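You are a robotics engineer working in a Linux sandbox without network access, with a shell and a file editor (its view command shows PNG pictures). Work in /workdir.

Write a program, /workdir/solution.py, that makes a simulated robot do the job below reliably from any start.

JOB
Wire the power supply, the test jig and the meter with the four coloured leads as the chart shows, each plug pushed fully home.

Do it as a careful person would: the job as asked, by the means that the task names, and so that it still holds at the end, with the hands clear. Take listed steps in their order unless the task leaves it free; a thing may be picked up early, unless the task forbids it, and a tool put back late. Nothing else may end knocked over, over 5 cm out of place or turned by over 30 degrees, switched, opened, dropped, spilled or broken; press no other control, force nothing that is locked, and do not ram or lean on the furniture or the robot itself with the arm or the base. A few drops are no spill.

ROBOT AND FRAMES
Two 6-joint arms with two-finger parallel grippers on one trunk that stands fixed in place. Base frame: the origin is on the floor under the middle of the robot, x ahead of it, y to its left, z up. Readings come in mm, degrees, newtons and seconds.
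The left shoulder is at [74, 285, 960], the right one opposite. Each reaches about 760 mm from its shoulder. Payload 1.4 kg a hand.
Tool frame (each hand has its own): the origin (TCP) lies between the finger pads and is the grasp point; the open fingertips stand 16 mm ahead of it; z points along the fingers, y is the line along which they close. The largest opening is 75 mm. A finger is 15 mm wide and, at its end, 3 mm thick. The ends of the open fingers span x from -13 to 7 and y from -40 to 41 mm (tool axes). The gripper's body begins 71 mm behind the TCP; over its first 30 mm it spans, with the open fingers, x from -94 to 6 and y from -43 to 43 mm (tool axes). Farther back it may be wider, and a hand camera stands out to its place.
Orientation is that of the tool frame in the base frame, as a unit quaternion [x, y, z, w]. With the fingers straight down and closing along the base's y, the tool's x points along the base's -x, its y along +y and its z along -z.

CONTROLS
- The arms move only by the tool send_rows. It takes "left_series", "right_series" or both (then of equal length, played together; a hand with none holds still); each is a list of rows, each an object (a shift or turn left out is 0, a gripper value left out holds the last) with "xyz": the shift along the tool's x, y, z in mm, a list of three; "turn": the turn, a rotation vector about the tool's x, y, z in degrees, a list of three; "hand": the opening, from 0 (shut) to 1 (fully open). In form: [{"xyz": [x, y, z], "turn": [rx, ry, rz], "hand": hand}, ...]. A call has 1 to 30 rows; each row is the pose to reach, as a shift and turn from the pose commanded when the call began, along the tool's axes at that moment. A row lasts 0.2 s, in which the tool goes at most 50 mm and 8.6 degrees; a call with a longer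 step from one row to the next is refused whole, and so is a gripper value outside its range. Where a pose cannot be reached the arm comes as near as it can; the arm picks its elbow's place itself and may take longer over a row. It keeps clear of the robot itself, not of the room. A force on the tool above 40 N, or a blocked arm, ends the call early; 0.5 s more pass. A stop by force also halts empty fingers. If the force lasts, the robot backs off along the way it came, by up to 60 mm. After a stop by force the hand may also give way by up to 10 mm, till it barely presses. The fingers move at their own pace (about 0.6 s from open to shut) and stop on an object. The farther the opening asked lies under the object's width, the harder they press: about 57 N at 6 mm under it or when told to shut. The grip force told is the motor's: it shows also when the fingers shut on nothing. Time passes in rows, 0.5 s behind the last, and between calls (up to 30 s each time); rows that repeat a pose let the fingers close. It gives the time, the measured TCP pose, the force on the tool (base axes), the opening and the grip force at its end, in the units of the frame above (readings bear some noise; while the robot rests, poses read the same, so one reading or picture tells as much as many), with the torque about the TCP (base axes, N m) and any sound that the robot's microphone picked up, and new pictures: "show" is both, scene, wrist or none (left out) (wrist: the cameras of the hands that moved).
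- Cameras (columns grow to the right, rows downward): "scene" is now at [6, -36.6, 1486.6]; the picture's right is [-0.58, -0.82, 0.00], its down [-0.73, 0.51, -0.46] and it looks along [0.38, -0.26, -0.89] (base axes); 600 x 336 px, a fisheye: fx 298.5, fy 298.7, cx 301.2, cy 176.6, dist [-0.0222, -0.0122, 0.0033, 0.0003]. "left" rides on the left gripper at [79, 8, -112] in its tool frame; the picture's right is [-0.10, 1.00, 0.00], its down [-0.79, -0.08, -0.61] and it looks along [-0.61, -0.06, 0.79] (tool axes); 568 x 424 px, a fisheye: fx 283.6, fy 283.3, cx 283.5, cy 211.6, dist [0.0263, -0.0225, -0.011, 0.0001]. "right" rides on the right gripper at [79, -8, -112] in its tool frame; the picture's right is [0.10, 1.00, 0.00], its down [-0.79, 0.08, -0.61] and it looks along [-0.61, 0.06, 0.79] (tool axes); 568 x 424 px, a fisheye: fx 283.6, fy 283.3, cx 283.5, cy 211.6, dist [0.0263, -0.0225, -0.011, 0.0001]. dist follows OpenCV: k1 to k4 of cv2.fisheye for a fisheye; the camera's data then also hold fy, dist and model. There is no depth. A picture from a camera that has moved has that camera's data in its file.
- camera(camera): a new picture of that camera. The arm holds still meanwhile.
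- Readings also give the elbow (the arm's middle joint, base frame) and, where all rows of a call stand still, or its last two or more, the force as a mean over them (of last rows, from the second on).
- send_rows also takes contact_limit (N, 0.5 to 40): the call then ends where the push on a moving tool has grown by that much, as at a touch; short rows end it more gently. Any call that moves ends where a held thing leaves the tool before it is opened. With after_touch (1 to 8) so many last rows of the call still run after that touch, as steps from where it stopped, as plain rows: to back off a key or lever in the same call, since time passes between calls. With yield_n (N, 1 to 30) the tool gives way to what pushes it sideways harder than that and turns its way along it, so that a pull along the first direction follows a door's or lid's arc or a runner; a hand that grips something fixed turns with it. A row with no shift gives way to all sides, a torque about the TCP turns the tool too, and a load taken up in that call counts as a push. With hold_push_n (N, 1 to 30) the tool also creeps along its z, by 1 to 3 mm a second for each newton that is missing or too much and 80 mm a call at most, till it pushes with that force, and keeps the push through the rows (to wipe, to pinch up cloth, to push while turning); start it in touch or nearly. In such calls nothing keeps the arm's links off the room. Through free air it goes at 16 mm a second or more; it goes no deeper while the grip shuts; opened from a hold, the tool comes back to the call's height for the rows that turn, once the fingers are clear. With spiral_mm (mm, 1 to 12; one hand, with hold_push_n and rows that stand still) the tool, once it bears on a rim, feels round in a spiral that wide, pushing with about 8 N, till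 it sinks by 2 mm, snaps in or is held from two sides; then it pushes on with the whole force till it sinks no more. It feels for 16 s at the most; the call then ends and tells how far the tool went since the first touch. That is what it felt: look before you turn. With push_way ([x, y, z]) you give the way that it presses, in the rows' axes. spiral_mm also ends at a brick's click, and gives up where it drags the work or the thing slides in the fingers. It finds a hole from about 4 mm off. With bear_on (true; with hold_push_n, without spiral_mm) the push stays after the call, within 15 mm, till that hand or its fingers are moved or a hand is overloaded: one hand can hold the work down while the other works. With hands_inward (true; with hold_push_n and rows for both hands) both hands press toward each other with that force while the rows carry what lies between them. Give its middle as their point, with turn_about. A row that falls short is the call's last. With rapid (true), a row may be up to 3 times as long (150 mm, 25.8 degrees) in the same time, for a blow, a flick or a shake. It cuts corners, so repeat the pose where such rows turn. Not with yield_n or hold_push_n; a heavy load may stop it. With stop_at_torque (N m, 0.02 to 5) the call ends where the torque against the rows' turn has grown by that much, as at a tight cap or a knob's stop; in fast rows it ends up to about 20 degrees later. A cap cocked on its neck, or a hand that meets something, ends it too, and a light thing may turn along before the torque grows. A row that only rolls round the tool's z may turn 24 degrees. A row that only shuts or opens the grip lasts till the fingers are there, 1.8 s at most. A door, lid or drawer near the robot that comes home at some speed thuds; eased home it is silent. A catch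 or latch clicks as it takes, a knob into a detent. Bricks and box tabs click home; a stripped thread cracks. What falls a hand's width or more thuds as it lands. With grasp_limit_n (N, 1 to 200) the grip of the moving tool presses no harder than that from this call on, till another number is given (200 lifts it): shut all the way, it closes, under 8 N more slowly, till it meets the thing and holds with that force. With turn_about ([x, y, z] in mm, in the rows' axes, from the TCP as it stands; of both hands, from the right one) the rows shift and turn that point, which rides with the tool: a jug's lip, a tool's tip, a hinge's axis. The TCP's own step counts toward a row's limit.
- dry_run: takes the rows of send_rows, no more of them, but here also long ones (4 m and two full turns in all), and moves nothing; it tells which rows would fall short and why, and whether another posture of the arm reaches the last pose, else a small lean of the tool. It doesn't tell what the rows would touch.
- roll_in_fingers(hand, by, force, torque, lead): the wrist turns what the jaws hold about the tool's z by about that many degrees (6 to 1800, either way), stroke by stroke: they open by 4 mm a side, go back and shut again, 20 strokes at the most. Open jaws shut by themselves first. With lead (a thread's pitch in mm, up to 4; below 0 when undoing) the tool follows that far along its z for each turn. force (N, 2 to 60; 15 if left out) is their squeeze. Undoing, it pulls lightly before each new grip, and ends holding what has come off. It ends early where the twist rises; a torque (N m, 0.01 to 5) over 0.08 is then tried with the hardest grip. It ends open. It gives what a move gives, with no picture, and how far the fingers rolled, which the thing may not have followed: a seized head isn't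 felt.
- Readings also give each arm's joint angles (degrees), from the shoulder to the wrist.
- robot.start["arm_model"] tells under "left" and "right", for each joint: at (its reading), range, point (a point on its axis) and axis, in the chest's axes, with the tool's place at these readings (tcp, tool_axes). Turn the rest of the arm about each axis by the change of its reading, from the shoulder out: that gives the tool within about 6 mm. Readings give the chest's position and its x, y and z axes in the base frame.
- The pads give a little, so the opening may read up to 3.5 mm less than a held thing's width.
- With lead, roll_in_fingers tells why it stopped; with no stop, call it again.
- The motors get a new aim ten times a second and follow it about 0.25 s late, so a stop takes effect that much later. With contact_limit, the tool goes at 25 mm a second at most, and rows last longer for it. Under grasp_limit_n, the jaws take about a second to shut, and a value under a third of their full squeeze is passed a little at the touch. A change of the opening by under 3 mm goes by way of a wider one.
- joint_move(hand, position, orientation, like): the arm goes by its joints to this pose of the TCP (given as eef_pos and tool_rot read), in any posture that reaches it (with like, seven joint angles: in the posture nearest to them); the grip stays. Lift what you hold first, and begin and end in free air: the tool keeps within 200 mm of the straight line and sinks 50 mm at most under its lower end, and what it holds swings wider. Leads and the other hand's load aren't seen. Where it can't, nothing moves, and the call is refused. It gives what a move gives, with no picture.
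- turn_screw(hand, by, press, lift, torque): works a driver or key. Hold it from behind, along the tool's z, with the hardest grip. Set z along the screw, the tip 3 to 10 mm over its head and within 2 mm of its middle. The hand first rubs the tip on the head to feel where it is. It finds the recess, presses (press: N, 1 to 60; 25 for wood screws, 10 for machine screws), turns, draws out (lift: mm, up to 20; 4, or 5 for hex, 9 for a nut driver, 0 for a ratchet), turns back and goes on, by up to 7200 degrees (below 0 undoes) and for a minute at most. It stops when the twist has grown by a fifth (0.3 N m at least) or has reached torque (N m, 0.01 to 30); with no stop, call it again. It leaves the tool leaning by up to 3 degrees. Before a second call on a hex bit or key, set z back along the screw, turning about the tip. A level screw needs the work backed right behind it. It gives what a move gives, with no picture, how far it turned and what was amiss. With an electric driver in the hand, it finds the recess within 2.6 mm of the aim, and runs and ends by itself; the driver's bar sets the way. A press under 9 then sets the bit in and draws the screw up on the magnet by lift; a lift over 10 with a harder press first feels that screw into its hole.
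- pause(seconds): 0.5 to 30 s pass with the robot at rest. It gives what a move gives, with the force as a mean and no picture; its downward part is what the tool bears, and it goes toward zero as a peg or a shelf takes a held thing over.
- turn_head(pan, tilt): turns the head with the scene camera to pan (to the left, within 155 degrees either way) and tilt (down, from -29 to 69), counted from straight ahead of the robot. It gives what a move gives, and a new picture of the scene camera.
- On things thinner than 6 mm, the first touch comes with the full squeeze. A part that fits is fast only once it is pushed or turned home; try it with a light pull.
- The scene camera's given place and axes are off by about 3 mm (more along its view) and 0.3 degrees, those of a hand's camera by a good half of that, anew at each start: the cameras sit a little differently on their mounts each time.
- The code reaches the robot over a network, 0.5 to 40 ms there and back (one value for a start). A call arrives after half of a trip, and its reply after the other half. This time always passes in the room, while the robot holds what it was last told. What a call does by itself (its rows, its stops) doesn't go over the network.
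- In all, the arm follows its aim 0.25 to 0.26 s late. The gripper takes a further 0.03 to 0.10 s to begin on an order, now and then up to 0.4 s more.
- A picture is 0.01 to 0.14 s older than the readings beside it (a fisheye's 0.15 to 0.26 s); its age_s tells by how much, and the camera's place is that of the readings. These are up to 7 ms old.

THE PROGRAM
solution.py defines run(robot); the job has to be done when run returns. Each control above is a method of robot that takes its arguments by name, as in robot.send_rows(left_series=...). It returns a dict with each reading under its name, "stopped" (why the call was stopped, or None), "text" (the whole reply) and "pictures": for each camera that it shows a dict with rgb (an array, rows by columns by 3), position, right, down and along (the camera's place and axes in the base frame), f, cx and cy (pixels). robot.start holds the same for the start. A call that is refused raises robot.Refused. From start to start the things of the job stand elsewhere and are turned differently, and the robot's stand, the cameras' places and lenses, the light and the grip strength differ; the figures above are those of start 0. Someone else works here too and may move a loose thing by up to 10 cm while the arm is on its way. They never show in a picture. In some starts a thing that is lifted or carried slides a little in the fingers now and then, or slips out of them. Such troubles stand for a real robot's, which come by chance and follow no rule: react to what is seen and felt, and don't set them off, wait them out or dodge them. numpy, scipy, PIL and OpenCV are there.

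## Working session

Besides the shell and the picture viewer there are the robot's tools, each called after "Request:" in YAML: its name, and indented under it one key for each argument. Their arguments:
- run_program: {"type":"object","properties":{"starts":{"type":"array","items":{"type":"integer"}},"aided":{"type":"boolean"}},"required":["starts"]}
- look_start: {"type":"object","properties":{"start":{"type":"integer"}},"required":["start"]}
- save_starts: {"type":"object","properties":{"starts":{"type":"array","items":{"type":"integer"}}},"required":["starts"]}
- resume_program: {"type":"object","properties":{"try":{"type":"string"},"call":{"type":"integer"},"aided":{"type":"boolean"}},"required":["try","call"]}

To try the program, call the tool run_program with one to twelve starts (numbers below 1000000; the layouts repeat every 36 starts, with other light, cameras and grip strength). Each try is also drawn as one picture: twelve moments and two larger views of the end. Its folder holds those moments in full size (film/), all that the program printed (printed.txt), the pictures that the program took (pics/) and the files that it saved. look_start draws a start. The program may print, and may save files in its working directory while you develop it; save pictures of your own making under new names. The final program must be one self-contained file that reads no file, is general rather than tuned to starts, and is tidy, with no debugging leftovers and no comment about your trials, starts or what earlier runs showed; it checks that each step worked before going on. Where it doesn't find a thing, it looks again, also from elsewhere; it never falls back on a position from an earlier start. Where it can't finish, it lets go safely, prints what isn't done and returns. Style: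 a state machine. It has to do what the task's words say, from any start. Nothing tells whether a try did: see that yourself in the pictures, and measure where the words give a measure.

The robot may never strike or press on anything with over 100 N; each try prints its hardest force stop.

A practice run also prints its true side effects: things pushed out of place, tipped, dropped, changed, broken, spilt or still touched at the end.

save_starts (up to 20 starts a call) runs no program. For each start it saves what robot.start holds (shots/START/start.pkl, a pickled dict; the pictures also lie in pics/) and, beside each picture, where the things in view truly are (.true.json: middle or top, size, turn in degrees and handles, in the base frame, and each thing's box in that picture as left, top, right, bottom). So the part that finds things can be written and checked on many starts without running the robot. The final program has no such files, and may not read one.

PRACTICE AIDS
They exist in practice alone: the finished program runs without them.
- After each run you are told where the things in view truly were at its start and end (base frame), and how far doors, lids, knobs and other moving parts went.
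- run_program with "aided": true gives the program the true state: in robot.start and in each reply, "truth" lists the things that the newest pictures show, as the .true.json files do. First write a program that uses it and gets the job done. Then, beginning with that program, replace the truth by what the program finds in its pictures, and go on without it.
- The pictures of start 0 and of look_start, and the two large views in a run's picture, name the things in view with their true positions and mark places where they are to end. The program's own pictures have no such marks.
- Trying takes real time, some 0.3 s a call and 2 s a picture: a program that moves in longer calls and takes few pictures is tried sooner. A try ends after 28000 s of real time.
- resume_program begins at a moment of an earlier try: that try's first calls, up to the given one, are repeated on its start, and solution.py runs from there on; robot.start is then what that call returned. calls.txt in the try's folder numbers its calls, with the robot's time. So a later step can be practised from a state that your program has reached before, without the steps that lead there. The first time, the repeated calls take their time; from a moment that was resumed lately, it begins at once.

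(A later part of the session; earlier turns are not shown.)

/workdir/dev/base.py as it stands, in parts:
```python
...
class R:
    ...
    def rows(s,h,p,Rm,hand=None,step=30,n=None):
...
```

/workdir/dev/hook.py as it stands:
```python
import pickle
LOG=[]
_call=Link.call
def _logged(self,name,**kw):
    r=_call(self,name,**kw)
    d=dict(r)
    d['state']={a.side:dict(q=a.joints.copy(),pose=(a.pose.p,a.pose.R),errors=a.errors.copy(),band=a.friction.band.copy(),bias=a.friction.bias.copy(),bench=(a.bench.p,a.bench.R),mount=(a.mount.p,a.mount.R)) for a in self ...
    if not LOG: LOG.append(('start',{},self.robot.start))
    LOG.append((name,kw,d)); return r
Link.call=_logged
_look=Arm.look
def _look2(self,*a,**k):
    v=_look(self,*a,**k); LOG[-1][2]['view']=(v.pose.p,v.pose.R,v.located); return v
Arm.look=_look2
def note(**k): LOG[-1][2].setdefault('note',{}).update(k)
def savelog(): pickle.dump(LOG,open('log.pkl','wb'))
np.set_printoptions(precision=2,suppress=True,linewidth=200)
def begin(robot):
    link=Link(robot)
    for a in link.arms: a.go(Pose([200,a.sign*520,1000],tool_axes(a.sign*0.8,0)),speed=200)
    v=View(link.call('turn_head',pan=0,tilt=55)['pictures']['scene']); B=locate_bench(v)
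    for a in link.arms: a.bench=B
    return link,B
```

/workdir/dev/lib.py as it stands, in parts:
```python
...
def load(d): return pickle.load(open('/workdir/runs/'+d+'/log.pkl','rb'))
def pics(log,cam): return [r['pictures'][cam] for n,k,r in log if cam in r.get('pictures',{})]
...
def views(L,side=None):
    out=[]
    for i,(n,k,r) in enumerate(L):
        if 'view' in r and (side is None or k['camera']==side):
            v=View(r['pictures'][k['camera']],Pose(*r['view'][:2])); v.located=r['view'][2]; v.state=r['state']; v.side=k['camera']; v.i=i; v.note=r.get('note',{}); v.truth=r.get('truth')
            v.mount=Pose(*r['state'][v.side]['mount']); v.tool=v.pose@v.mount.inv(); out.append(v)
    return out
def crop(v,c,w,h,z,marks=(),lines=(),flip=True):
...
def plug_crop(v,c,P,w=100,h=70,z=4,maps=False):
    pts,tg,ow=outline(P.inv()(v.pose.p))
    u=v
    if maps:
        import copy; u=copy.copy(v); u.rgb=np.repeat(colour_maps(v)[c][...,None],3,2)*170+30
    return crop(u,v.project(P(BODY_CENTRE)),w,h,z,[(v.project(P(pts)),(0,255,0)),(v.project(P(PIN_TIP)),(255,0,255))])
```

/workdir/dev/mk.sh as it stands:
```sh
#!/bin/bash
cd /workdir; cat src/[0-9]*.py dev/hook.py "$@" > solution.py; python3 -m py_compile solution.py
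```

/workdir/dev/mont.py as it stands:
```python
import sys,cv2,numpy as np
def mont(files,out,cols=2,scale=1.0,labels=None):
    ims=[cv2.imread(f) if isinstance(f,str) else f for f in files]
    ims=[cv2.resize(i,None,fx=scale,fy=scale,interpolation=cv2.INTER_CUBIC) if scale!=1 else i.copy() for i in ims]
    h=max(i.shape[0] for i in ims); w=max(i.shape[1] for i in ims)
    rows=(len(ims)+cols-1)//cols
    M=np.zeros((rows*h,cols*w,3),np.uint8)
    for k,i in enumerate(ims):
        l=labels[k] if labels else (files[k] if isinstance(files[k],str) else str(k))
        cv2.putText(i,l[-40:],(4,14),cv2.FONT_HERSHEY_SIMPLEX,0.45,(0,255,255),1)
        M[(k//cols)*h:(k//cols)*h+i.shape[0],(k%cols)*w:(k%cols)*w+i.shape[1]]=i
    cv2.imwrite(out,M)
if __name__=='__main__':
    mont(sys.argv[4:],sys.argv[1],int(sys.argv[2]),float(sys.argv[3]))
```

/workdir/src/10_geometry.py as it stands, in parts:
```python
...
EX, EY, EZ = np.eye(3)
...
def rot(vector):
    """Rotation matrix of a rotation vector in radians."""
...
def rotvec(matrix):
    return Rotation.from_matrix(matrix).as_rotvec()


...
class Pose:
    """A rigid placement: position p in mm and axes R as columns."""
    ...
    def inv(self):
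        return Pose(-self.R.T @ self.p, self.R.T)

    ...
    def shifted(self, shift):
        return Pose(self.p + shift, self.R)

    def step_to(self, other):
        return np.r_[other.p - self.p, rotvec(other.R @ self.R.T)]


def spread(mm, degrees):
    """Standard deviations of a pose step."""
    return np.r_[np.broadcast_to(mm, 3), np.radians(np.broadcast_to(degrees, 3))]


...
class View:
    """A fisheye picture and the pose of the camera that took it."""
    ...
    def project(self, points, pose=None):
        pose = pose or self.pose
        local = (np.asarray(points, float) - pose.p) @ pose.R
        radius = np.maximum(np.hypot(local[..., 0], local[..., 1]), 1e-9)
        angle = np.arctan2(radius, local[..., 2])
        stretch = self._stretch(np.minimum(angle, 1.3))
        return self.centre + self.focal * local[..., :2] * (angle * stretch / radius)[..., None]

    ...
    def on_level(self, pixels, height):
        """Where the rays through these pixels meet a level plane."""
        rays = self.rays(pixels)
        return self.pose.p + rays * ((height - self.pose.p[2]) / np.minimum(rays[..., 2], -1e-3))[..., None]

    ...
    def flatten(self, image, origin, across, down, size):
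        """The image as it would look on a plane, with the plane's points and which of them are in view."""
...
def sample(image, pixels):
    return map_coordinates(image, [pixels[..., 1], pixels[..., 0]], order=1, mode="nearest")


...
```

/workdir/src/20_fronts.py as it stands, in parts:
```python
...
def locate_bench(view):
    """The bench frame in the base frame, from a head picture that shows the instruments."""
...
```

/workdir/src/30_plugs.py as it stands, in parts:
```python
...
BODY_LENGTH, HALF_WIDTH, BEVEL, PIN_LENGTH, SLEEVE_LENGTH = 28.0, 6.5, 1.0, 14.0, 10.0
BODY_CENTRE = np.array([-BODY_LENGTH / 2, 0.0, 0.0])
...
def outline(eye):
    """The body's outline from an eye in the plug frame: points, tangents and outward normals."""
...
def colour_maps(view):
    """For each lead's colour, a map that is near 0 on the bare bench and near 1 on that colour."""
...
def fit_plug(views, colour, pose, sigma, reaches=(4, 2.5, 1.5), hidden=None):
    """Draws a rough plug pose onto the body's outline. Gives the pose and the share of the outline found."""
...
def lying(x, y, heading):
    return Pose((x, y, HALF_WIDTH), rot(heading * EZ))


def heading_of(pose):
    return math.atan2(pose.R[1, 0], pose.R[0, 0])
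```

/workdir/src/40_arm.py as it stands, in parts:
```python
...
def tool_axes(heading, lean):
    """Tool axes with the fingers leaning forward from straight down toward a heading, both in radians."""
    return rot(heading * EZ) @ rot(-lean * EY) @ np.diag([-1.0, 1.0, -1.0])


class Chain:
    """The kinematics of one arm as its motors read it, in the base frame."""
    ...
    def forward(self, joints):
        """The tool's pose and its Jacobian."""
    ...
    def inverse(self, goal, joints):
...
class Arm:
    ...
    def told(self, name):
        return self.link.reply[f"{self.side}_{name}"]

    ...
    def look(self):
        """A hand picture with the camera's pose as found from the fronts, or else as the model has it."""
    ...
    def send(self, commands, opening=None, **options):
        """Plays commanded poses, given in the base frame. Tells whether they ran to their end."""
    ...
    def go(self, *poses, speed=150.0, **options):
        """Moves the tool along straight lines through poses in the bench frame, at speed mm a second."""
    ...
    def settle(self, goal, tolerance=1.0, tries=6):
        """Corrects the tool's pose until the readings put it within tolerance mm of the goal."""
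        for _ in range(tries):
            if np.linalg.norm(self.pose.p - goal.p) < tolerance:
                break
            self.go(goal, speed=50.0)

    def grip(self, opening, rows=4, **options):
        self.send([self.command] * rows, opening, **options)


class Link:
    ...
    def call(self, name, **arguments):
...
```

View /workdir/v/a.png

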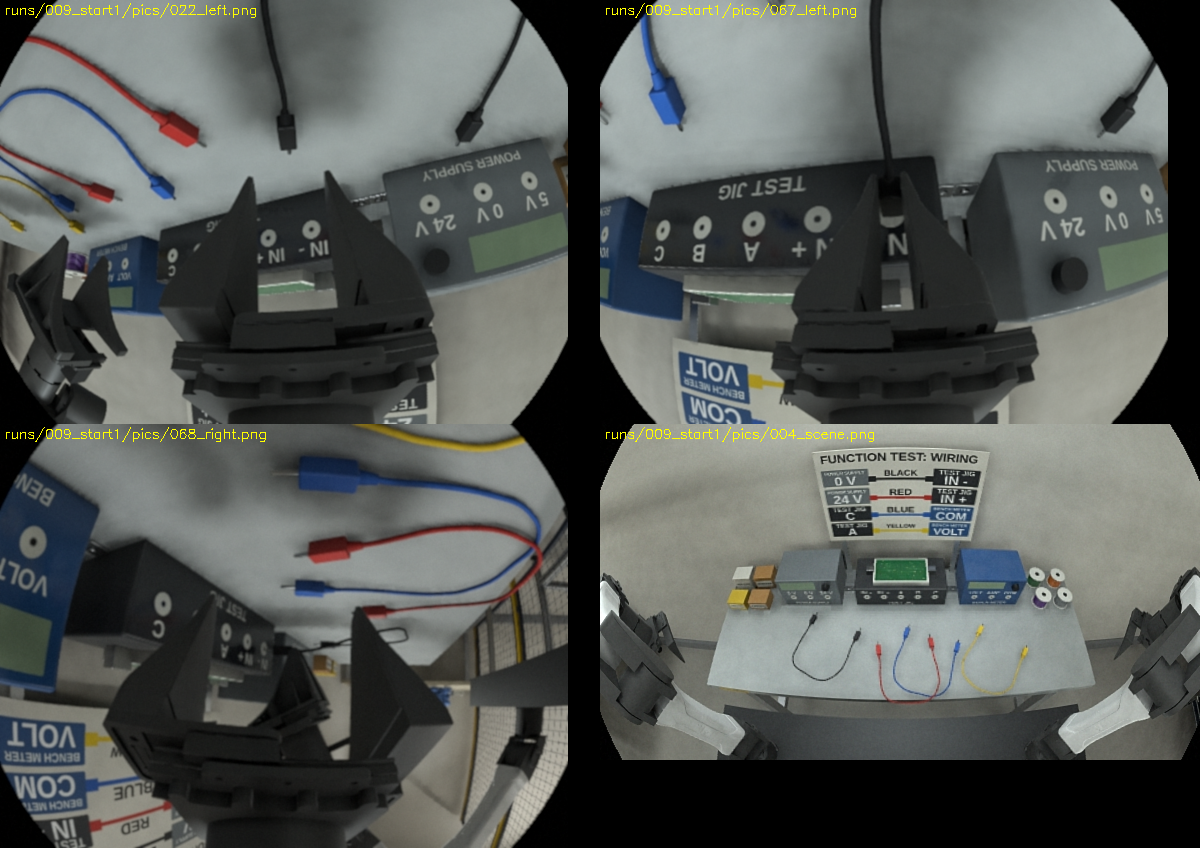

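```bash
cd /workdir; sed -i 's/BODY_LENGTH, HALF_WIDTH, BEVEL, PIN_LENGTH, SLEEVE_LENGTH = .*/BODY_LENGTH, HALF_WIDTH, BEVEL, PIN_LENGTH, SLEEVE_LENGTH = 26.5, 6.25, 1.25, 14.0, 10.0/' src/30_plugs.py
cat > dev/reach.py <<'E'
exec(open('/workdir/dev/lib.py').read())
import json
def things(s):
    out={}
    for f in glob.glob(f'/workdir/shots/{s}/pics/*.true.json'):
        for t in json.load(open(f))['things']:
            out[(t['name'],tuple(t['centre']))]=t
    return list(out.values())
def margin(ch,P):
    az=math.atan2(P.p[1]-ch.points[0][1],P.p[0]-ch.points[0][0])
    q=np.radians([0,40,80,40,90,0.]); q[0]=az*ch.axes[0][2]
    q=ch.inverse(P,q); q=ch.inverse(P,q)
    e=np.linalg.norm(ch.forward(q)[0].step_to(P)*[1,1,1,200,200,200])
    m=np.degrees(np.minimum(q-ch.limits[:,0],ch.limits[:,1]-q))
    return (-99 if e>1 else m.min()),int(m.argmin()),q
if __name__=='__main__':
    st=pickle.load(open('shots/0/start.pkl','rb')); C={s:Chain(st,s) for s in('left','right')}
    for lean in (45,):
      for hd in (-40,-20,0,20,40):
        print('lean',lean,'heading',hd,' y=',list(range(-200,601,50)))
        for x in (260,300,340,380,420,460,500):
            row=[margin(C['left'],Pose((x,y,755),tool_axes(math.radians(hd),math.radians(lean)))) for y in range(-200,601,50)]
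            print(x,' '.join('%3d:%d'%(m,j) if m>-99 else '  -  ' for m,j,q in row))
    for y in range(-250,501,50):
        m,j,q=margin(C['left'],Pose((525,y,791),tool_axes(0,math.radians(45)))); print(y,round(m),np.degrees(q).round())
E
python3 dev/reach.py
```

```text
lean 45 heading -40  y= [-200, -150, -100, -50, 0, 50, 100, 150, 200, 250, 300, 350, 400, 450, 500, 550, 600]
260  65:4  66:2  52:2  40:2  28:2  18:2   9:2   1:2  -3:2  -3:2   2:2  11:2  23:2  18:5  10:5   5:5   1:5
300  64:1  69:4  56:2  44:2  33:2  24:2  15:2   9:2   5:2   5:2   9:2  17:2  27:2  28:5  19:5  13:5   8:5
340  61:1  69:1  61:2  50:2  39:2  30:2  23:2  17:2  14:2  14:2  18:2  24:2  33:2  36:5  27:5  20:5  15:5
380  58:1  66:1  68:2  56:2  46:2  38:2  31:2  26:2  24:2  24:2  27:2  32:2  40:2  43:5  34:5  27:5  21:5
420  53:1  62:1  68:1  64:2  54:2  46:2  40:2  36:2  33:2  33:2  36:2  41:2  47:4  44:4  40:5  33:5  27:5
460  47:1  57:1  64:1  69:1  63:2  56:2  50:2  46:2  43:2  44:2  46:2  50:2  48:4  45:4  44:4  38:5  32:5
500  31:2  51:1  59:1  65:1  69:1  66:2  60:2  56:2  54:2  54:2  56:4  52:4  49:4  46:4  45:4  42:5  35:3
lean 45 heading -20  y= [-200, -150, -100, -50, 0, 50, 100, 150, 200, 250, 300, 350, 400, 450, 500, 550, 600]
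260  52:4  52:4  53:4  47:2  34:2  23:2  12:2   3:2  -4:2  -8:2  -6:2   0:2  10:2  21:2  33:2  32:5  27:5
300  54:4  55:4  56:4  50:2  38:2  27:2  18:2   9:2   3:2   0:2   1:2   6:2  15:2  25:2  36:2  41:5  36:5
340  56:4  58:4  59:4  55:2  43:2  33:2  24:2  17:2  12:2   9:2  10:2  14:2  21:2  30:2  41:2  45:4  43:5
380  53:1  60:4  62:4  61:2  50:2  40:2  32:2  25:2  21:2  19:2  19:2  23:2  29:2  37:2  47:2  46:4  45:4
420  48:1  59:1  65:4  67:4  57:2  48:2  40:2  34:2  30:2  28:2  29:2  32:2  37:2  45:2  50:4  48:4  46:4
460  39:2  54:1  62:1  68:1  65:2  56:2  49:2  43:2  40:2  38:2  39:2  41:2  46:2  53:2  52:4  49:4  47:4
500   -    47:1  57:1  64:1  69:1  66:2  59:2  53:2  50:2  49:2  49:2  52:2  56:2  57:4  53:4  51:4  49:4
lean 45 heading 0  y= [-200, -150, -100, -50, 0, 50, 100, 150, 200, 250, 300, 350, 400, 450, 500, 550, 600]
260  44:4  44:4  45:4  45:4  45:2  33:2  21:2  10:2   0:2  -7:2  -9:2  -7:2   0:2  10:2  21:2  33:2  45:2
300  45:4  45:4  46:4  47:4  48:2  36:2  25:2  15:2   7:2   1:2   0:2   1:2   6:2  15:2  25:2  36:2  48:2
340  46:4  47:4  48:4  49:4  51:4  41:2  30:2  21:2  14:2   9:2   8:2   9:2  14:2  21:2  30:2  41:2  51:4
380  37:2  49:4  50:4  51:4  54:4  46:2  37:2  29:2  22:2  18:2  17:2  18:2  22:2  29:2  37:2  46:2  54:4
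420   -    50:4  52:4  54:4  56:4  54:2  44:2  37:2  31:2  28:2  27:2  28:2  31:2  37:2  44:2  54:2  56:4
460   -    46:1  54:4  56:4  58:4  61:4  53:2  46:2  41:2  37:2  36:2  37:2  41:2  46:2  53:2  61:4  58:4
500   -    23:2  51:1  58:4  60:4  63:4  62:2  56:2  51:2  48:2  47:2  48:2  51:2  56:2  62:2  63:4  60:4
lean 45 heading 20  y= [-200, -150, -100, -50, 0, 50, 100, 150, 200, 250, 300, 350, 400, 450, 500, 550, 600]
260   -    19:5  21:5  24:5  27:5  32:5  34:2  21:2  10:2   0:2  -6:2  -8:2  -4:2   3:2  12:2  23:2  34:2
300   -    25:5  28:5  31:5  36:5  41:5  36:2  25:2  15:2   7:2   1:2   0:2   3:2   9:2  18:2  27:2  38:2
340   -    28:3  34:5  38:5  43:5  45:4  41:2  30:2  21:2  14:2  10:2   9:2  12:2  17:2  24:2  33:2  43:2
380   -    26:3  40:5  44:4  45:4  46:4  47:2  37:2  29:2  23:2  19:2  19:2  21:2  25:2  32:2  40:2  50:2
420   -     -    44:4  45:4  46:4  48:4  50:4  45:2  37:2  32:2  29:2  28:2  30:2  34:2  40:2  48:2  57:2
460   -     -    42:3  46:4  47:4  49:4  52:4  53:2  46:2  41:2  39:2  38:2  40:2  43:2  49:2  56:2  65:2
500   -     -    15:2  47:4  49:4  51:4  53:4  57:4  56:2  52:2  49:2  49:2  50:2  53:2  59:2  66:2  69:1
lean 45 heading 40  y= [-200, -150, -100, -50, 0, 50, 100, 150, 200, 250, 300, 350, 400, 450, 500, 550, 600]
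260   -     -    -3:5  -1:5   1:5   5:5  10:5  18:5  23:2  11:2   2:2  -3:2  -3:2   1:2   9:2  18:2  28:2
300   -     -     1:5   4:5   8:5  13:5  19:5  28:5  27:2  17:2   9:2   5:2   5:2   9:2  15:2  24:2  33:2
340   -     -     7:5  10:5  15:5  20:5  27:5  36:5  33:2  24:2  18:2  14:2  14:2  17:2  23:2  30:2  39:2
380   -     -     2:3  16:5  21:5  27:5  34:5  43:5  40:2  32:2  27:2  24:2  24:2  26:2  31:2  38:2  46:2
420   -     -     -    22:5  27:5  33:5  40:5  44:4  47:4  41:2  36:2  33:2  33:2  36:2  40:2  46:2  54:2
460   -     -     -    20:3  32:5  38:5  44:4  45:4  48:4  50:2  46:2  44:2  43:2  46:2  50:2  56:2  63:2
500   -     -     -     -    35:3  42:5  45:4  46:4  49:4  52:4  56:4  54:2  54:2  56:2  60:2  66:2  69:1
-250 -99 [ 55.  87.  11.  51. 125.  45.]
-200 -99 [ 53.  85.  16.  48. 124.  43.]
-150 -99 [ 50.  82.  21.  44. 123.  40.]
-100 48 [ 47.  67.  50.  28. 121.  37.]
-50 59 [ 43.  57.  71.  16. 119.  33.]
0 62 [ 38.  50.  85.   7. 116.  29.]
50 65 [ 33.  44.  96.  -1. 113.  25.]
100 69 [ 28.  40. 105.  -7. 109.  20.]
150 63 [ 22.  37. 112. -11. 105.  16.]
200 58 [ 15.  34. 117. -15. 100.  11.]
250 55 [  8.  33. 120. -17.  95.   5.]
300 54 [ -0.  32. 121. -18.  90.   0.]
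350 55 [ -8.  33. 120. -17.  85.  -5.]
400 58 [-15.  34. 117. -15.  80. -11.]
450 63 [-22.  37. 112. -12.  75. -16.]
500 69 [-28.  40. 105.  -7.  71. -20.]
```

```bash
cd /workdir; cat >> src/30_plugs.py <<'E'
def match_plug(view, colour, centre):
    """The lying plug that best explains a patch of colour near this point, and how well it does."""
    image = colour_maps(view)[colour]
    grain = np.linalg.norm(centre - view.pose.p) / view.focal[0]    # mm to a pixel
    margin = max(2.0, 1.2 * grain)
    offsets = np.arange(-8, 8.1, 1.6) / grain
    shifts = np.stack(np.meshgrid(offsets, offsets), axis=-1).reshape(-1, 1, 2)
    sleeve = (-BODY_LENGTH - np.array([3.0, 6.0, 9.0, 12.0]))[:, None] * EX
    ahead = np.array([5.0, 9.0, 17.0, 21.0])[:, None] * EX
    best = (-np.inf, None)
    for heading in np.radians(np.arange(0, 360, 6)):
        pose = lying(*(centre - rot(heading * EZ) @ BODY_CENTRE)[:2], heading)
        points, _, outward = outline(pose.inv()(view.pose.p))
        inner, outer, behind, before = (
            np.clip(sample(image, view.project(pose(spots)) + shifts), 0, 0.8)
            for spots in (points - margin * outward, points + margin * outward, sleeve, ahead))
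        score = (inner - outer).mean(axis=1) + 0.2 * (behind.mean(axis=1) - before.mean(axis=1))
        if score.max() > best[0]:
            middle = view.on_level(view.project(centre) + shifts[score.argmax(), 0], HALF_WIDTH)
            best = (score.max(), pose.shifted(middle - centre))
    return best


def find_plugs(view, colour, hidden=None):
    """The plugs of one colour that lie on the bench in a picture, the clearest first."""
    pitch = 1.5
    flat, points, seen = view.flatten(colour_maps(view)[colour], (10, 750, HALF_WIDTH), -pitch * EY, -pitch * EX,
                                      (1000, 270))
    radius = pitch * np.hypot(*np.mgrid[-18:19, -18:19])
    flat = np.clip(flat, 0, 0.8)
    core, around = (cv2.filter2D(flat, -1, (mask / mask.sum()).astype(np.float32))
                    for mask in (radius < 6.1, (radius > 20) & (radius < 27)))
    blob = core - around
    peaks = (blob == cv2.dilate(blob, np.ones((13, 13)))) & (blob > 0.25) & (around < 0.35) & seen
    centres = points[peaks][np.argsort(-blob[peaks])]
    if hidden is not None:
        centres = centres[~hidden(view, centres)]
    found = []
    for score, pose in sorted((match_plug(view, colour, centre) for centre in centres[:10]), key=lambda m: -m[0]):
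        if all(np.linalg.norm(pose(BODY_CENTRE) - other(BODY_CENTRE)) > 12 for _, other in found):
            found.append((score, pose))
    return found


E
cat > dev/t_find.py <<'E'
exec(open('/workdir/dev/lib.py').read())
exec(open('/workdir/dev/reach.py').read().split("def margin")[0].split("import json")[1].join(["import json",""]))
ims=[]
for s in range(1,7):
    L=load(f'005_start{s}'); 
    for pic in pics(L,'scene')[1:]:
        v=View(pic); B=locate_bench(v)
        if B is None: continue
        v.pose=B.inv()@v.told
        T=[t for t in things(s) if t['name'].endswith('plug')]
        t0=time.time(); out=[]
        for c in ('black','red','blue','yellow'):
            for sc,P in find_plugs(v,c):
                w=B(P(-15.5*EX)); tt=[t for t in T if t['name'].startswith(c)]
                t=min(tt,key=lambda t:np.hypot(*(np.array(t['centre'])-w)[:2])) if tt else None
                d=np.array(t['centre'])-w if t else np.full(3,99)
                if np.hypot(*d[:2])<20: out.append('%s %.2f (%d,%d,%d°)'%(c[:3],sc,d[0],d[1],(math.degrees(heading_of(P))-t['yaw']-90+180)%360-180))
                else: out.append('%s %.2f FALSE(%d,%d)'%(c[:3],sc,*P.p[:2]))
        print(s,'%.1fs'%(time.time()-t0),'; '.join(out)); break
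E
python3 dev/t_find.py
```

```text
1 1.7s bla 0.78 (0,-3,3°); bla 0.64 (2,-3,3°); bla 0.58 FALSE(-307,312); bla 0.53 FALSE(-342,-716); bla 0.49 FALSE(-297,342); bla 0.43 FALSE(-192,308); bla 0.42 FALSE(-144,603); bla 0.40 FALSE(6,135); bla 0.39 FALSE(-170,308); bla 0.37 FALSE(0,-183); red 0.74 (-1,-2,4°); red 0.72 (0,-2,0°); red 0.32 FALSE(-210,52); red 0.30 FALSE(-237,-104); red 0.28 FALSE(-304,27); red 0.27 FALSE(-189,-97); red 0.26 FALSE(-157,-369); red 0.25 FALSE(-80,-239); red 0.21 FALSE(-312,-12); blu 0.73 (0,-3,-1°); blu 0.71 (0,-3,5°); blu 0.36 FALSE(-249,13); blu 0.31 FALSE(-236,-135); blu 0.31 FALSE(-205,20); blu 0.29 FALSE(-173,13); blu 0.29 FALSE(6,-369); blu 0.28 FALSE(-157,0); blu 0.28 FALSE(-217,-134); blu 0.25 FALSE(8,-181); yel 0.72 (0,-3,0°); yel 0.70 (0,-4,-5°); yel 0.43 FALSE(2,597); yel 0.35 FALSE(0,548); yel 0.25 FALSE(-180,-173); yel 0.22 FALSE(-241,-169); yel 0.19 FALSE(-273,-196)
2 1.8s bla 0.76 (8,-1,-1°); bla 0.75 (8,-2,-2°); bla 0.58 FALSE(10,529); bla 0.56 FALSE(-338,-735); bla 0.51 FALSE(-296,301); bla 0.45 FALSE(-150,594); bla 0.43 FALSE(3,135); bla 0.41 FALSE(0,-186); bla 0.36 FALSE(-1,186); bla 0.32 FALSE(-183,-183); red 0.74 (8,-1,-4°); red 0.72 (8,-2,2°); red 0.31 FALSE(-174,163); red 0.30 FALSE(-173,1); red 0.29 FALSE(-240,10); red 0.28 FALSE(-249,142); red 0.27 FALSE(-179,-197); red 0.27 FALSE(-159,9); red 0.23 FALSE(-180,-344); red 0.21 FALSE(-266,53); blu 0.81 (7,0,1°); blu 0.74 (7,0,1°); blu 0.31 FALSE(-230,-185); blu 0.30 FALSE(-271,-49); blu 0.28 FALSE(-276,-153); blu 0.27 FALSE(-191,-177); blu 0.27 FALSE(-304,-96); blu 0.26 FALSE(5,-369); blu 0.25 FALSE(8,-181); blu 0.25 FALSE(-133,-165); yel 0.77 (7,0,1°); yel 0.71 (8,-1,1°); yel 0.47 FALSE(4,598); yel 0.34 FALSE(0,545); yel 0.31 FALSE(-349,-314); yel 0.31 FALSE(-309,-346); yel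 0.28 FALSE(-247,-195); yel 0.26 FALSE(-352,-210); yel 0.24 FALSE(-311,-186)
3 1.6s bla 0.75 (5,-5,-1°); bla 0.67 (5,-6,5°); bla 0.58 FALSE(-308,311); bla 0.57 FALSE(-352,-718); bla 0.49 FALSE(-378,495); bla 0.48 FALSE(-376,754); bla 0.47 FALSE(4,135); bla 0.43 FALSE(3,-133); bla 0.39 FALSE(0,-184); red 0.74 (4,-5,0°); red 0.73 (5,-4,0°); red 0.33 FALSE(-169,-1); red 0.32 FALSE(-214,-4); red 0.31 FALSE(-182,152); red 0.30 FALSE(-228,149); red 0.28 FALSE(-141,-201); red 0.24 FALSE(-98,-343); red 0.23 FALSE(-272,81); red 0.22 FALSE(-270,53); blu 0.75 (3,-5,-1°); blu 0.73 (5,-5,5°); blu 0.33 FALSE(-190,-36); blu 0.33 FALSE(-185,-199); blu 0.28 FALSE(-241,-59); blu 0.24 FALSE(-258,-89); blu 0.24 FALSE(5,-369); blu 0.24 FALSE(2,-184); yel 0.77 (5,-4,2°); yel 0.70 (6,-4,-4°); yel 0.46 FALSE(2,599); yel 0.33 FALSE(-1,547); yel 0.24 FALSE(-272,-229); yel 0.23 FALSE(-260,-224)
4 1.6s bla 0.75 (0,0,-4°); bla 0.67 (0,0,-4°); bla 0.49 FALSE(-375,-399); bla 0.45 FALSE(3,-134); bla 0.44 FALSE(-1,-184); bla 0.42 FALSE(-154,-593); bla 0.38 FALSE(-278,367); bla 0.32 FALSE(-153,395); bla 0.27 FALSE(-182,387); bla 0.24 FALSE(-117,-168); red 0.73 (-4,1,0°); red 0.72 (-2,1,0°); red 0.29 FALSE(-252,46); red 0.29 FALSE(-219,58); red 0.26 FALSE(-56,-241); red 0.24 FALSE(-104,-383); red 0.24 FALSE(-154,-93); red 0.20 FALSE(-270,-29); blu 0.76 (-3,2,1°); blu 0.74 (-1,1,1°); blu 0.31 FALSE(-311,-108); blu 0.30 FALSE(-308,-89); blu 0.30 FALSE(7,-371); blu 0.30 FALSE(-257,-42); blu 0.27 FALSE(-301,-150); blu 0.27 FALSE(3,-181); blu 0.26 FALSE(-295,-57); blu 0.25 FALSE(-200,-40); yel 0.75 (-5,0,1°); yel 0.72 (-4,0,1°); yel 0.46 FALSE(9,601); yel 0.34 FALSE(0,539); yel 0.25 FALSE(-147,-201); yel 0.21 FALSE(-244,-225)
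5 1.5s bla 0.69 (1,2,1°); bla 0.60 (1,1,1°); bla 0.56 FALSE(11,529); bla 0.54 FALSE(-384,-731); bla 0.50 FALSE(-307,312); bla 0.39 FALSE(5,135); bla 0.37 FALSE(-146,596); bla 0.35 FALSE(0,184); bla 0.34 FALSE(1,-185); bla 0.31 FALSE(-155,418); red 0.73 (1,3,2°); red 0.72 (0,3,3°); red 0.29 FALSE(-323,-15); red 0.25 FALSE(-120,-214); red 0.23 FALSE(-203,-108); red 0.23 FALSE(-134,-364); red 0.23 FALSE(-302,-89); red 0.21 FALSE(-320,-38); blu 0.75 (2,1,-3°); blu 0.73 (3,1,3°); blu 0.30 FALSE(-192,26); blu 0.28 FALSE(5,-181); blu 0.28 FALSE(-191,-143); blu 0.27 FALSE(8,-370); blu 0.22 FALSE(-271,-17); blu 0.21 FALSE(-2,-298); blu 0.21 FALSE(1,-239); blu 0.21 FALSE(1,-280); yel 0.72 (3,1,-1°); yel 0.71 (2,1,-1°); yel 0.46 FALSE(2,597); yel 0.35 FALSE(0,548); yel 0.29 FALSE(-310,-262)
6 1.6s bla 0.78 (2,0,0°); bla 0.68 (5,-1,0°); bla 0.57 FALSE(12,527); bla 0.56 FALSE(-327,-683); bla 0.50 FALSE(-305,555); bla 0.46 FALSE(4,134); bla 0.41 FALSE(0,7); bla 0.40 FALSE(5,-135); bla 0.40 FALSE(-123,607); bla 0.36 FALSE(-1,187); red 0.74 (0,1,-1°); red 0.71 (2,0,4°); red 0.32 FALSE(-220,-57); red 0.31 FALSE(-168,-87); red 0.30 FALSE(-191,65); red 0.30 FALSE(-112,69); red 0.30 FALSE(-138,-86); red 0.25 FALSE(-229,-25); red 0.25 FALSE(-103,-323); red 0.23 FALSE(-228,9); blu 0.78 (1,0,1°); blu 0.75 (0,0,-2°); blu 0.37 FALSE(-214,-152); blu 0.32 FALSE(-214,6); blu 0.29 FALSE(-269,1); blu 0.28 FALSE(6,-371); blu 0.28 FALSE(6,-181); blu 0.28 FALSE(-300,-113); blu 0.22 FALSE(-294,-69); blu 0.20 FALSE(0,-277); yel 0.73 (0,1,0°); yel 0.73 (1,0,0°); yel 0.49 FALSE(8,601); yel 0.34 FALSE(-2,543); yel 0.28 FALSE(-223,-141); yel 0.28 FALSE(-205,-135); yel 0.28 FALSE(-187,-133)
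```

```bash
cd /workdir; cat > dev/e6.py <<'E'
def run(robot):
    try:
        link,B=begin(robot); L,Rr=link.arms; rad=math.radians
        head=View(link.reply['pictures']['scene']); head.pose=B.inv()@head.told
        P=max((p for s,p in find_plugs(head,'red')[:2]),key=lambda p:p.p[1])
        for a in (L,Rr):
            for p,hd,ln in (((-150,a.sign*200,130),0,30),((-110,a.sign*130,90),0.2*a.sign,45),((-120,a.sign*190,80),-0.2*a.sign,45)):
                g=Pose(p,tool_axes(hd,rad(ln))); a.go(g); v=a.look()
        Rr.go(Pose((-110,-110,80),tool_axes(rad(60),rad(35))))
        hd=heading_of(P)
        L.go(Pose(P((-40,0,60)),tool_axes(hd,rad(15))),opening=36); v=L.look()
        s,P=min(find_plugs(v,'red'),key=lambda m:np.linalg.norm(m[1].p-P.p)); print('found',s,P.p,math.degrees(heading_of(P)),v.located)
        P,q=fit_plug([v],'red',P,spread((3,3,1),(3,3,6))); print('fit',q,P.p,np.degrees(rotvec(P.R)))
        hd=heading_of(P); P=lying(*P.p[:2],hd); M=tool_axes(hd,rad(48))
        def at(z): return Pose(P((-BODY_LENGTH-0.5,0,z-HALF_WIDTH)),M)
        L.go(at(60)); L.look(); L.go(at(35),speed=60); L.settle(at(35),0.5); v=L.look()
        P2,q=fit_plug([v],'red',P,spread((2,2,1),(3,3,3))); print('fit',q,P2.p,np.degrees(rotvec(P2.R)))
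        for z in (22,19,18,17,16,15,14,13):
            L.go(at(z),speed=30,free=False); print(z,'at',at(z).step_to(L.pose)*[1,1,1,57,57,57],L.told('ft_force'))
            if z in (19,15,13): L.look(); print('   after look',L.pose.p[2]); Rr.look()
        L.go(at(25),speed=30); L.go(at(18),speed=30); L.settle(at(18),0.5); L.look()
        L.grip(0,rows=6); print(L.told('opening'),L.told('gripper_force')); L.look(); Rr.look()
        G=L.pose.inv()@P; note(G=(G.p,G.R))
        L.go(L.pose.shifted([0,0,40]),speed=60); L.look(); Rr.look()
        def to(x,dy=0,dz=0): return Pose((x-PIN_LENGTH,50+dy,43+dz))@G.inv()
        Rr.go(Pose((-75,-60,85),tool_axes(rad(65),rad(30))))
        for x in (-30,-12,-4):
            g=to(x); L.go(g,speed=60); L.settle(g,0.4); print('at',g.step_to(L.pose)*[1,1,1,57,57,57]); L.look(); Rr.look()
        L.settle(g,0.4)
        print('calls',len(LOG))
        # push on by the command alone
        L.go(to(-2),speed=20); c0=L.command
        for d in (2,4,6,8,10,13,16,20,24,28,32,36):
            ok=L.send([c0.shifted(B.R@EX*d)]*4)
            lag=np.degrees(L.chain.inverse(L.command,L.joints)-L.joints)
            print(d,ok,to(0).step_to(L.pose)*[1,1,1,57,57,57],L.told('ft_force'),L.told('ft_torque'),lag)
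            if d in (6,13,20,28,36): L.link.call('camera',camera='left'); Rr.look()
            if not ok: break
        L.go(L.pose,free=False); L.look()
        L.grip(30); L.look(); Rr.look()
        L.go(L.pose.shifted([-20,0,40]),speed=60); L.look(); Rr.look()
        L.go(Pose((-60,50,120),tool_axes(0,rad(5)))); L.look()
    finally:
        savelog()
E
dev/mk.sh dev/e6.py
```

```text
(no output)
```

Request:
run_program:
  starts: [1]
  aided: true

```text
start 1: the program ran to its end; ended at 124 s after 120 calls; force stops 0; side effects: none; picture: runs/010_start1/film.png
truly, at the start (base frame, mm): black test lead middle [351.0, 235.0, 743.0]; black plug middle [482.0, 265.0, 746.0], turned -111.0 degrees; black plug middle [428.0, 125.0, 746.0], turned -111.0 degrees; red test lead middle [284.0, -26.0, 744.0]; red plug middle [384.0, 62.0, 746.0], turned -84.0 degrees; red plug middle [406.0, -85.0, 746.0], turned -82.0 degrees; blue test lead middle [309.0, -54.0, 743.0]; blue plug middle [440.0, -17.0, 746.0], turned -107.0 degrees; blue plug middle [390.0, -159.0, 746.0], turned -108.0 degrees; yellow test lead middle [310.0, -240.0, 743.0]; yellow plug middle [444.0, -234.0, 746.0], turned -121.0 degrees; yellow plug middle [366.0, -362.0, 746.0], turned -121.0 degrees
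truly, at the end (base frame, mm): black test lead middle [351.0, 235.0, 743.0]; black plug middle [482.0, 265.0, 746.0], turned -111.0 degrees; black plug middle [428.0, 125.0, 746.0], turned -111.0 degrees; red test lead middle [352.0, 7.0, 744.0]; red plug middle [505.0, 41.0, 746.0], turned -102.0 degrees; red plug middle [409.0, -87.0, 746.0], turned -96.0 degrees; blue test lead middle [309.0, -54.0, 743.0]; blue plug middle [440.0, -17.0, 746.0], turned -107.0 degrees; blue plug middle [390.0, -159.0, 746.0], turned -108.0 degrees; yellow test lead middle [310.0, -240.0, 743.0]; yellow plug middle [444.0, -234.0, 746.0], turned -121.0 degrees; yellow plug middle [366.0, -362.0, 746.0], turned -121.0 degrees; spool of purple wire middle [545.0, -460.0, 763.0], turned -90.0 degrees; carton of crimps middle [545.0, 460.0, 760.0], turned -91.0 degrees
found 0.8449651 [-140.32   64.39    6.25] 6.000000000000001 True
fit 1.0 [-140.68   64.11    6.5 ] [-0.8  -0.91  6.58]
fit 0.9772727272727273 [-141.62   63.69    5.36] [-1.34  0.6   5.44]
22 at [-0.44  0.61 -0.17 -0.35 -0.2  -0.22] [0.9, -1.0, 3.4]
19 at [-1.67  1.64 -0.76  0.    0.11 -0.25] [-2.7, 5.1, 3.1]
   after look 18.537513367165136
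18 at [-1.2   1.74 -0.41  0.01  0.2  -0.23] [-3.3, 5.5, 4.0]
17 at [-1.98  1.44 -0.42  0.17  0.16 -0.33] [-2.8, 6.6, 3.9]
16 at [-1.02  1.8   0.21  0.19  0.21 -0.19] [-3.2, 4.4, 4.1]
15 at [ 2.5  -2.96  3.07 -1.04 -0.73 -0.21] [-1.7, 4.4, 4.1]
   after look 18.146590027323718
14 at [ 1.64 -2.69  3.13 -0.89 -0.57 -0.25] [-1.2, 6.4, 2.6]
13 at [ 0.87 -0.73  0.57 -0.4  -0.15 -0.13] [-2.9, 4.5, 1.3]
   after look 13.63202862926754
11.8 51.0
at [-0.6   0.67 -0.49  0.09  0.25 -0.05]
at [-0.3  -0.32 -0.32  0.12 -0.04  0.01]
at [ 2.35 -1.96  1.72 -0.62 -0.68 -0.15]
calls 88
2 True [-0.16 -1.68  0.82  0.05 -0.19 -0.13] [-8.7, 4.7, 2.5] [0.02, -0.03, 0.14] [-0.43  1.05 -0.97 -1.18 -0.95 -0.73]
4 True [-0.05 -1.23  0.17  0.1  -0.13 -0.13] [-9.2, 5.0, 4.4] [-0.07, -0.15, 0.1] [-0.53  1.23 -1.46 -0.9  -1.02 -0.81]
6 True [ 0.32 -1.13  0.13  0.35  0.06 -0.24] [-11.4, 5.7, 3.3] [-0.15, -0.17, 0.14] [-0.65  1.38 -1.61 -1.26 -1.1  -0.74]
8 True [ 0.53 -0.94  0.11  0.5   0.16 -0.3 ] [-11.3, 6.2, 4.0] [-0.11, -0.16, 0.14] [-0.78  1.59 -1.92 -1.34 -1.19 -0.75]
10 True [ 0.88 -0.88  0.26  0.85  0.57 -0.52] [-13.5, 6.4, 5.4] [-0.1, -0.27, 0.15] [-0.87  1.74 -1.84 -2.03 -1.14 -0.6 ]
13 True [ 1.12 -0.71  0.41  1.16  0.93 -0.63] [-15.0, 6.4, 6.7] [-0.07, -0.28, 0.21] [-1.05  2.04 -2.08 -2.56 -1.21 -0.62]
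16 True [ 1.47 -0.76  0.55  1.61  1.39 -0.81] [-17.2, 6.2, 7.9] [-0.1, -0.34, 0.21] [-1.26  2.25 -2.08 -3.39 -1.3  -0.56]
20 True [ 2.1  -0.76  0.56  2.16  1.91 -0.95] [-18.2, 6.6, 8.0] [-0.11, -0.36, 0.19] [-1.52  2.5  -2.16 -4.29 -1.52 -0.55]
24 True [ 2.59 -0.45  0.8   2.57  2.52 -1.26] [-20.5, 7.5, 10.1] [-0.17, -0.43, 0.2] [-1.68  2.87 -2.39 -5.1  -1.4  -0.42]
28 True [ 2.97 -0.3   0.71  2.92  3.23 -1.48] [-21.7, 7.4, 11.4] [-0.2, -0.5, 0.16] [-1.84  3.17 -2.51 -6.07 -1.27 -0.44]
32 True [ 3.31 -0.04 -3.    3.38  4.21 -1.66] [-21.1, 7.3, 10.6] [-0.13, -0.51, 0.18] [-1.98  2.9  -2.45 -6.95 -1.12 -0.51]
36 True [ 3.9   0.43 -4.76  3.68  4.82 -1.78] [-21.6, 7.5, 10.8] [-0.1, -0.5, 0.2] [-2.12  2.98 -2.75 -7.43 -1.06 -0.57]
```

```bash
cd /workdir; cat > dev/a7.py <<'E'
exec(open('/workdir/dev/lib.py').read())
L=load('010_start1'); VL=views(L,'left'); VR=views(L,'right')
print([(v.i,v.located) for v in VR]); print([(v.i,v.located) for v in VL])
ims=[];lab=[]
for v in VR[3:]:
    T=Pose(*v.state['left']['pose'])
    ims.append(crop(v,v.project(T((0,0,12))+[12,0,0]),100,70,4,[(v.project(T.p),(0,255,0))])); lab.append(str(v.i))
mont(ims[:15],'v/a.png',3,1,lab)
E
python3 dev/a7.py
```

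```text
[(11, True), (13, True), (15, True), (32, True), (38, True), (42, True), (54, True), (57, True), (67, True), (76, True), (85, True), (93, True), (98, True), (102, True), (106, True), (110, True), (115, True), (118, True)]
[(5, True), (7, True), (9, True), (18, True), (20, True), (28, True), (31, True), (37, True), (41, True), (51, True), (53, True), (56, True), (66, True), (75, True), (84, True), (112, True), (114, True), (117, True), (120, True)]
```

View /workdir/v/a.png

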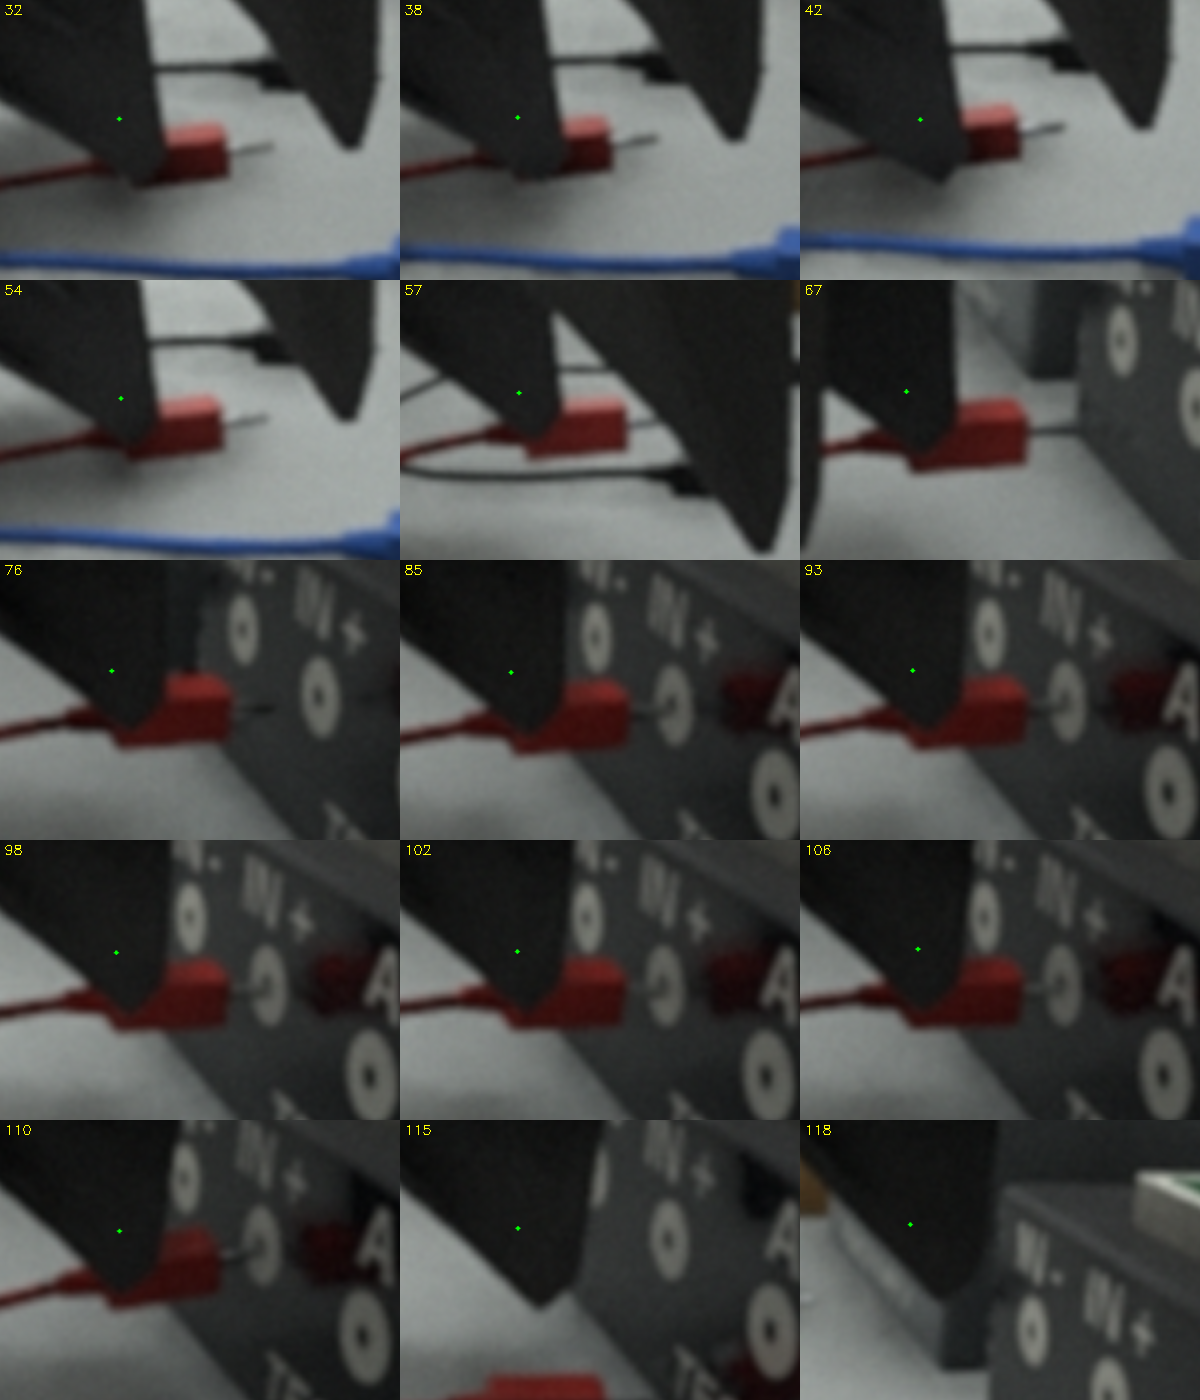

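```bash
cd /workdir; cat > dev/a8.py <<'E'
exec(open('/workdir/dev/lib.py').read())
L=load('010_start1'); VL={v.i:v for v in views(L,'left')}; VR={v.i:v for v in views(L,'right')}
G=Pose(*[r['note']['G'] for n,k,r in L if 'G' in r.get('note',{})][0]); print('G',G.p)
ims=[]
for a,b in ((53,54),(56,57),(66,67),(75,76),(84,85)):
    vl,vr=VL[a],VR[b]; P=vl.tool@G
    Q,q=fit_plug([vl,vr],'red',P,spread(2,3))
    print(a,'model tip',P(PIN_TIP),'fit tip',Q(PIN_TIP),np.degrees(rotvec(Q.R)),round(q,2),'tool diff',Pose(*vl.state['left']['pose']).step_to(vl.tool)[:3])
    if a in (53,66,84):
        ims+= [plug_crop(vl,'red',Q,80,60,5),plug_crop(vr,'red',Q,80,60,5)]
        ims.append(crop(vl,vl.project(Q(BODY_CENTRE)),80,60,5))
mont(ims,'v/a.png',3,1)
E
python3 dev/a8.py
```

```text
G [-9.29  1.43 27.96]
53 model tip [-127.04   65.32    6.06] fit tip [-127.27   66.65    4.15] [-1.34  3.99  6.5 ] 0.67 tool diff [-0.42 -0.48 -0.27]
56 model tip [-128.62   67.06   42.96] fit tip [-128.4    68.97   41.34] [0.16 4.63 6.96] 0.69 tool diff [ 0.27 -0.17 -0.42]
66 model tip [-31.69  49.35  41.26] fit tip [-31.01  50.96  39.62] [ 0.27  3.28 -0.17] 0.77 tool diff [-1.04 -1.21 -1.07]
75 model tip [-11.62  50.58  42.41] fit tip [-10.54  52.34  41.16] [0.22 1.64 0.36] 0.8 tool diff [ 0.65  0.89 -0.4 ]
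84 model tip [-2.13 46.85 44.09] fit tip [-0.91 47.9  43.14] [ 1.31 -0.22 -1.16] 0.84 tool diff [-0.63 -0.78 -1.08]
```

View /workdir/v/a.png

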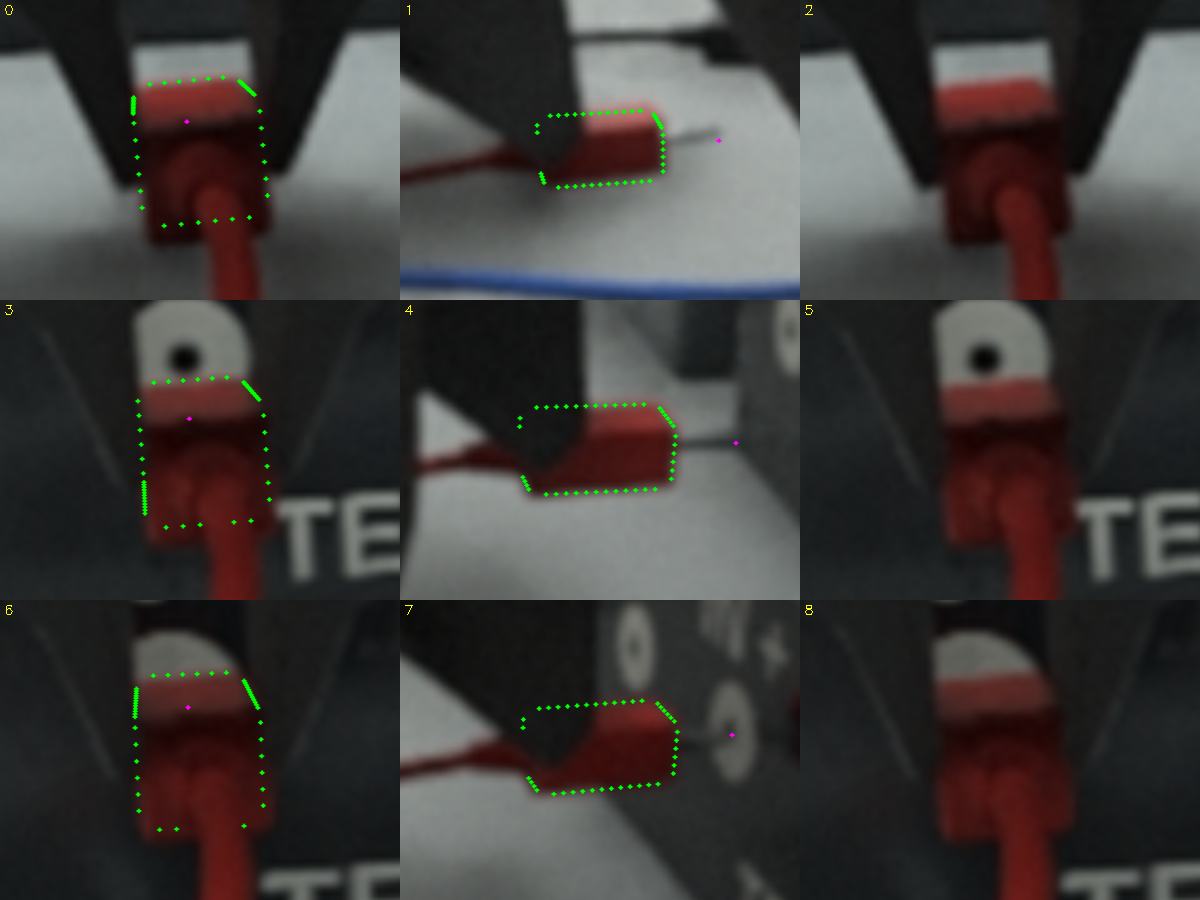

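```bash
cd /workdir; cat > dev/a9.py <<'E'
exec(open('/workdir/dev/lib.py').read())
L=load('010_start1'); ch=Chain(L[0][2],'left')
def rd(r): return Pose(r['left_eef_pos'],Rotation.from_quat(r['left_tool_rot']).as_matrix())
cmd=rd(L[0][2]); rows=[]
for i,(n,k,r) in enumerate(L[1:],1):
    if n=='send_rows' and 'left_series' in k:
        w=k['left_series'][-1]; cmd=cmd@Pose(w['xyz'],rot(np.radians(w['turn'])))
    q=r['state']['left']['q']; T,J=ch.forward(q); lag=ch.inverse(cmd,q)-q
    J=J.copy(); J[:3]/=1000
    tau=-J.T@np.r_[r['left_ft_force'],r['left_ft_torque']]
    if n=='send_rows' and 'left_series' in k:
        rows.append((i,np.degrees(lag),tau))
        if i>57 and i<110: print(i,np.degrees(lag),tau,'pos',Pose(*r['state']['left']['pose']).p)
A=np.array([r[1] for r in rows]); Bt=np.array([r[2] for r in rows])
for j in range(6):
    p=np.polyfit(A[:,j],Bt[:,j],1); print(j,'K Nm/rad',p[0]*57.3,'off',p[1],'res',np.std(Bt[:,j]-np.polyval(p,A[:,j])))
print(L[100][2]['text'])
E
python3 dev/a9.py
```

```text
Traceback (most recent call last):
  File "/workdir/dev/a9.py", line 10, in <module>
    tau=-J.T@np.r_[r['left_ft_force'],r['left_ft_torque']]
                   ~^^^^^^^^^^^^^^^^^
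KeyError: 'left_ft_force'
```

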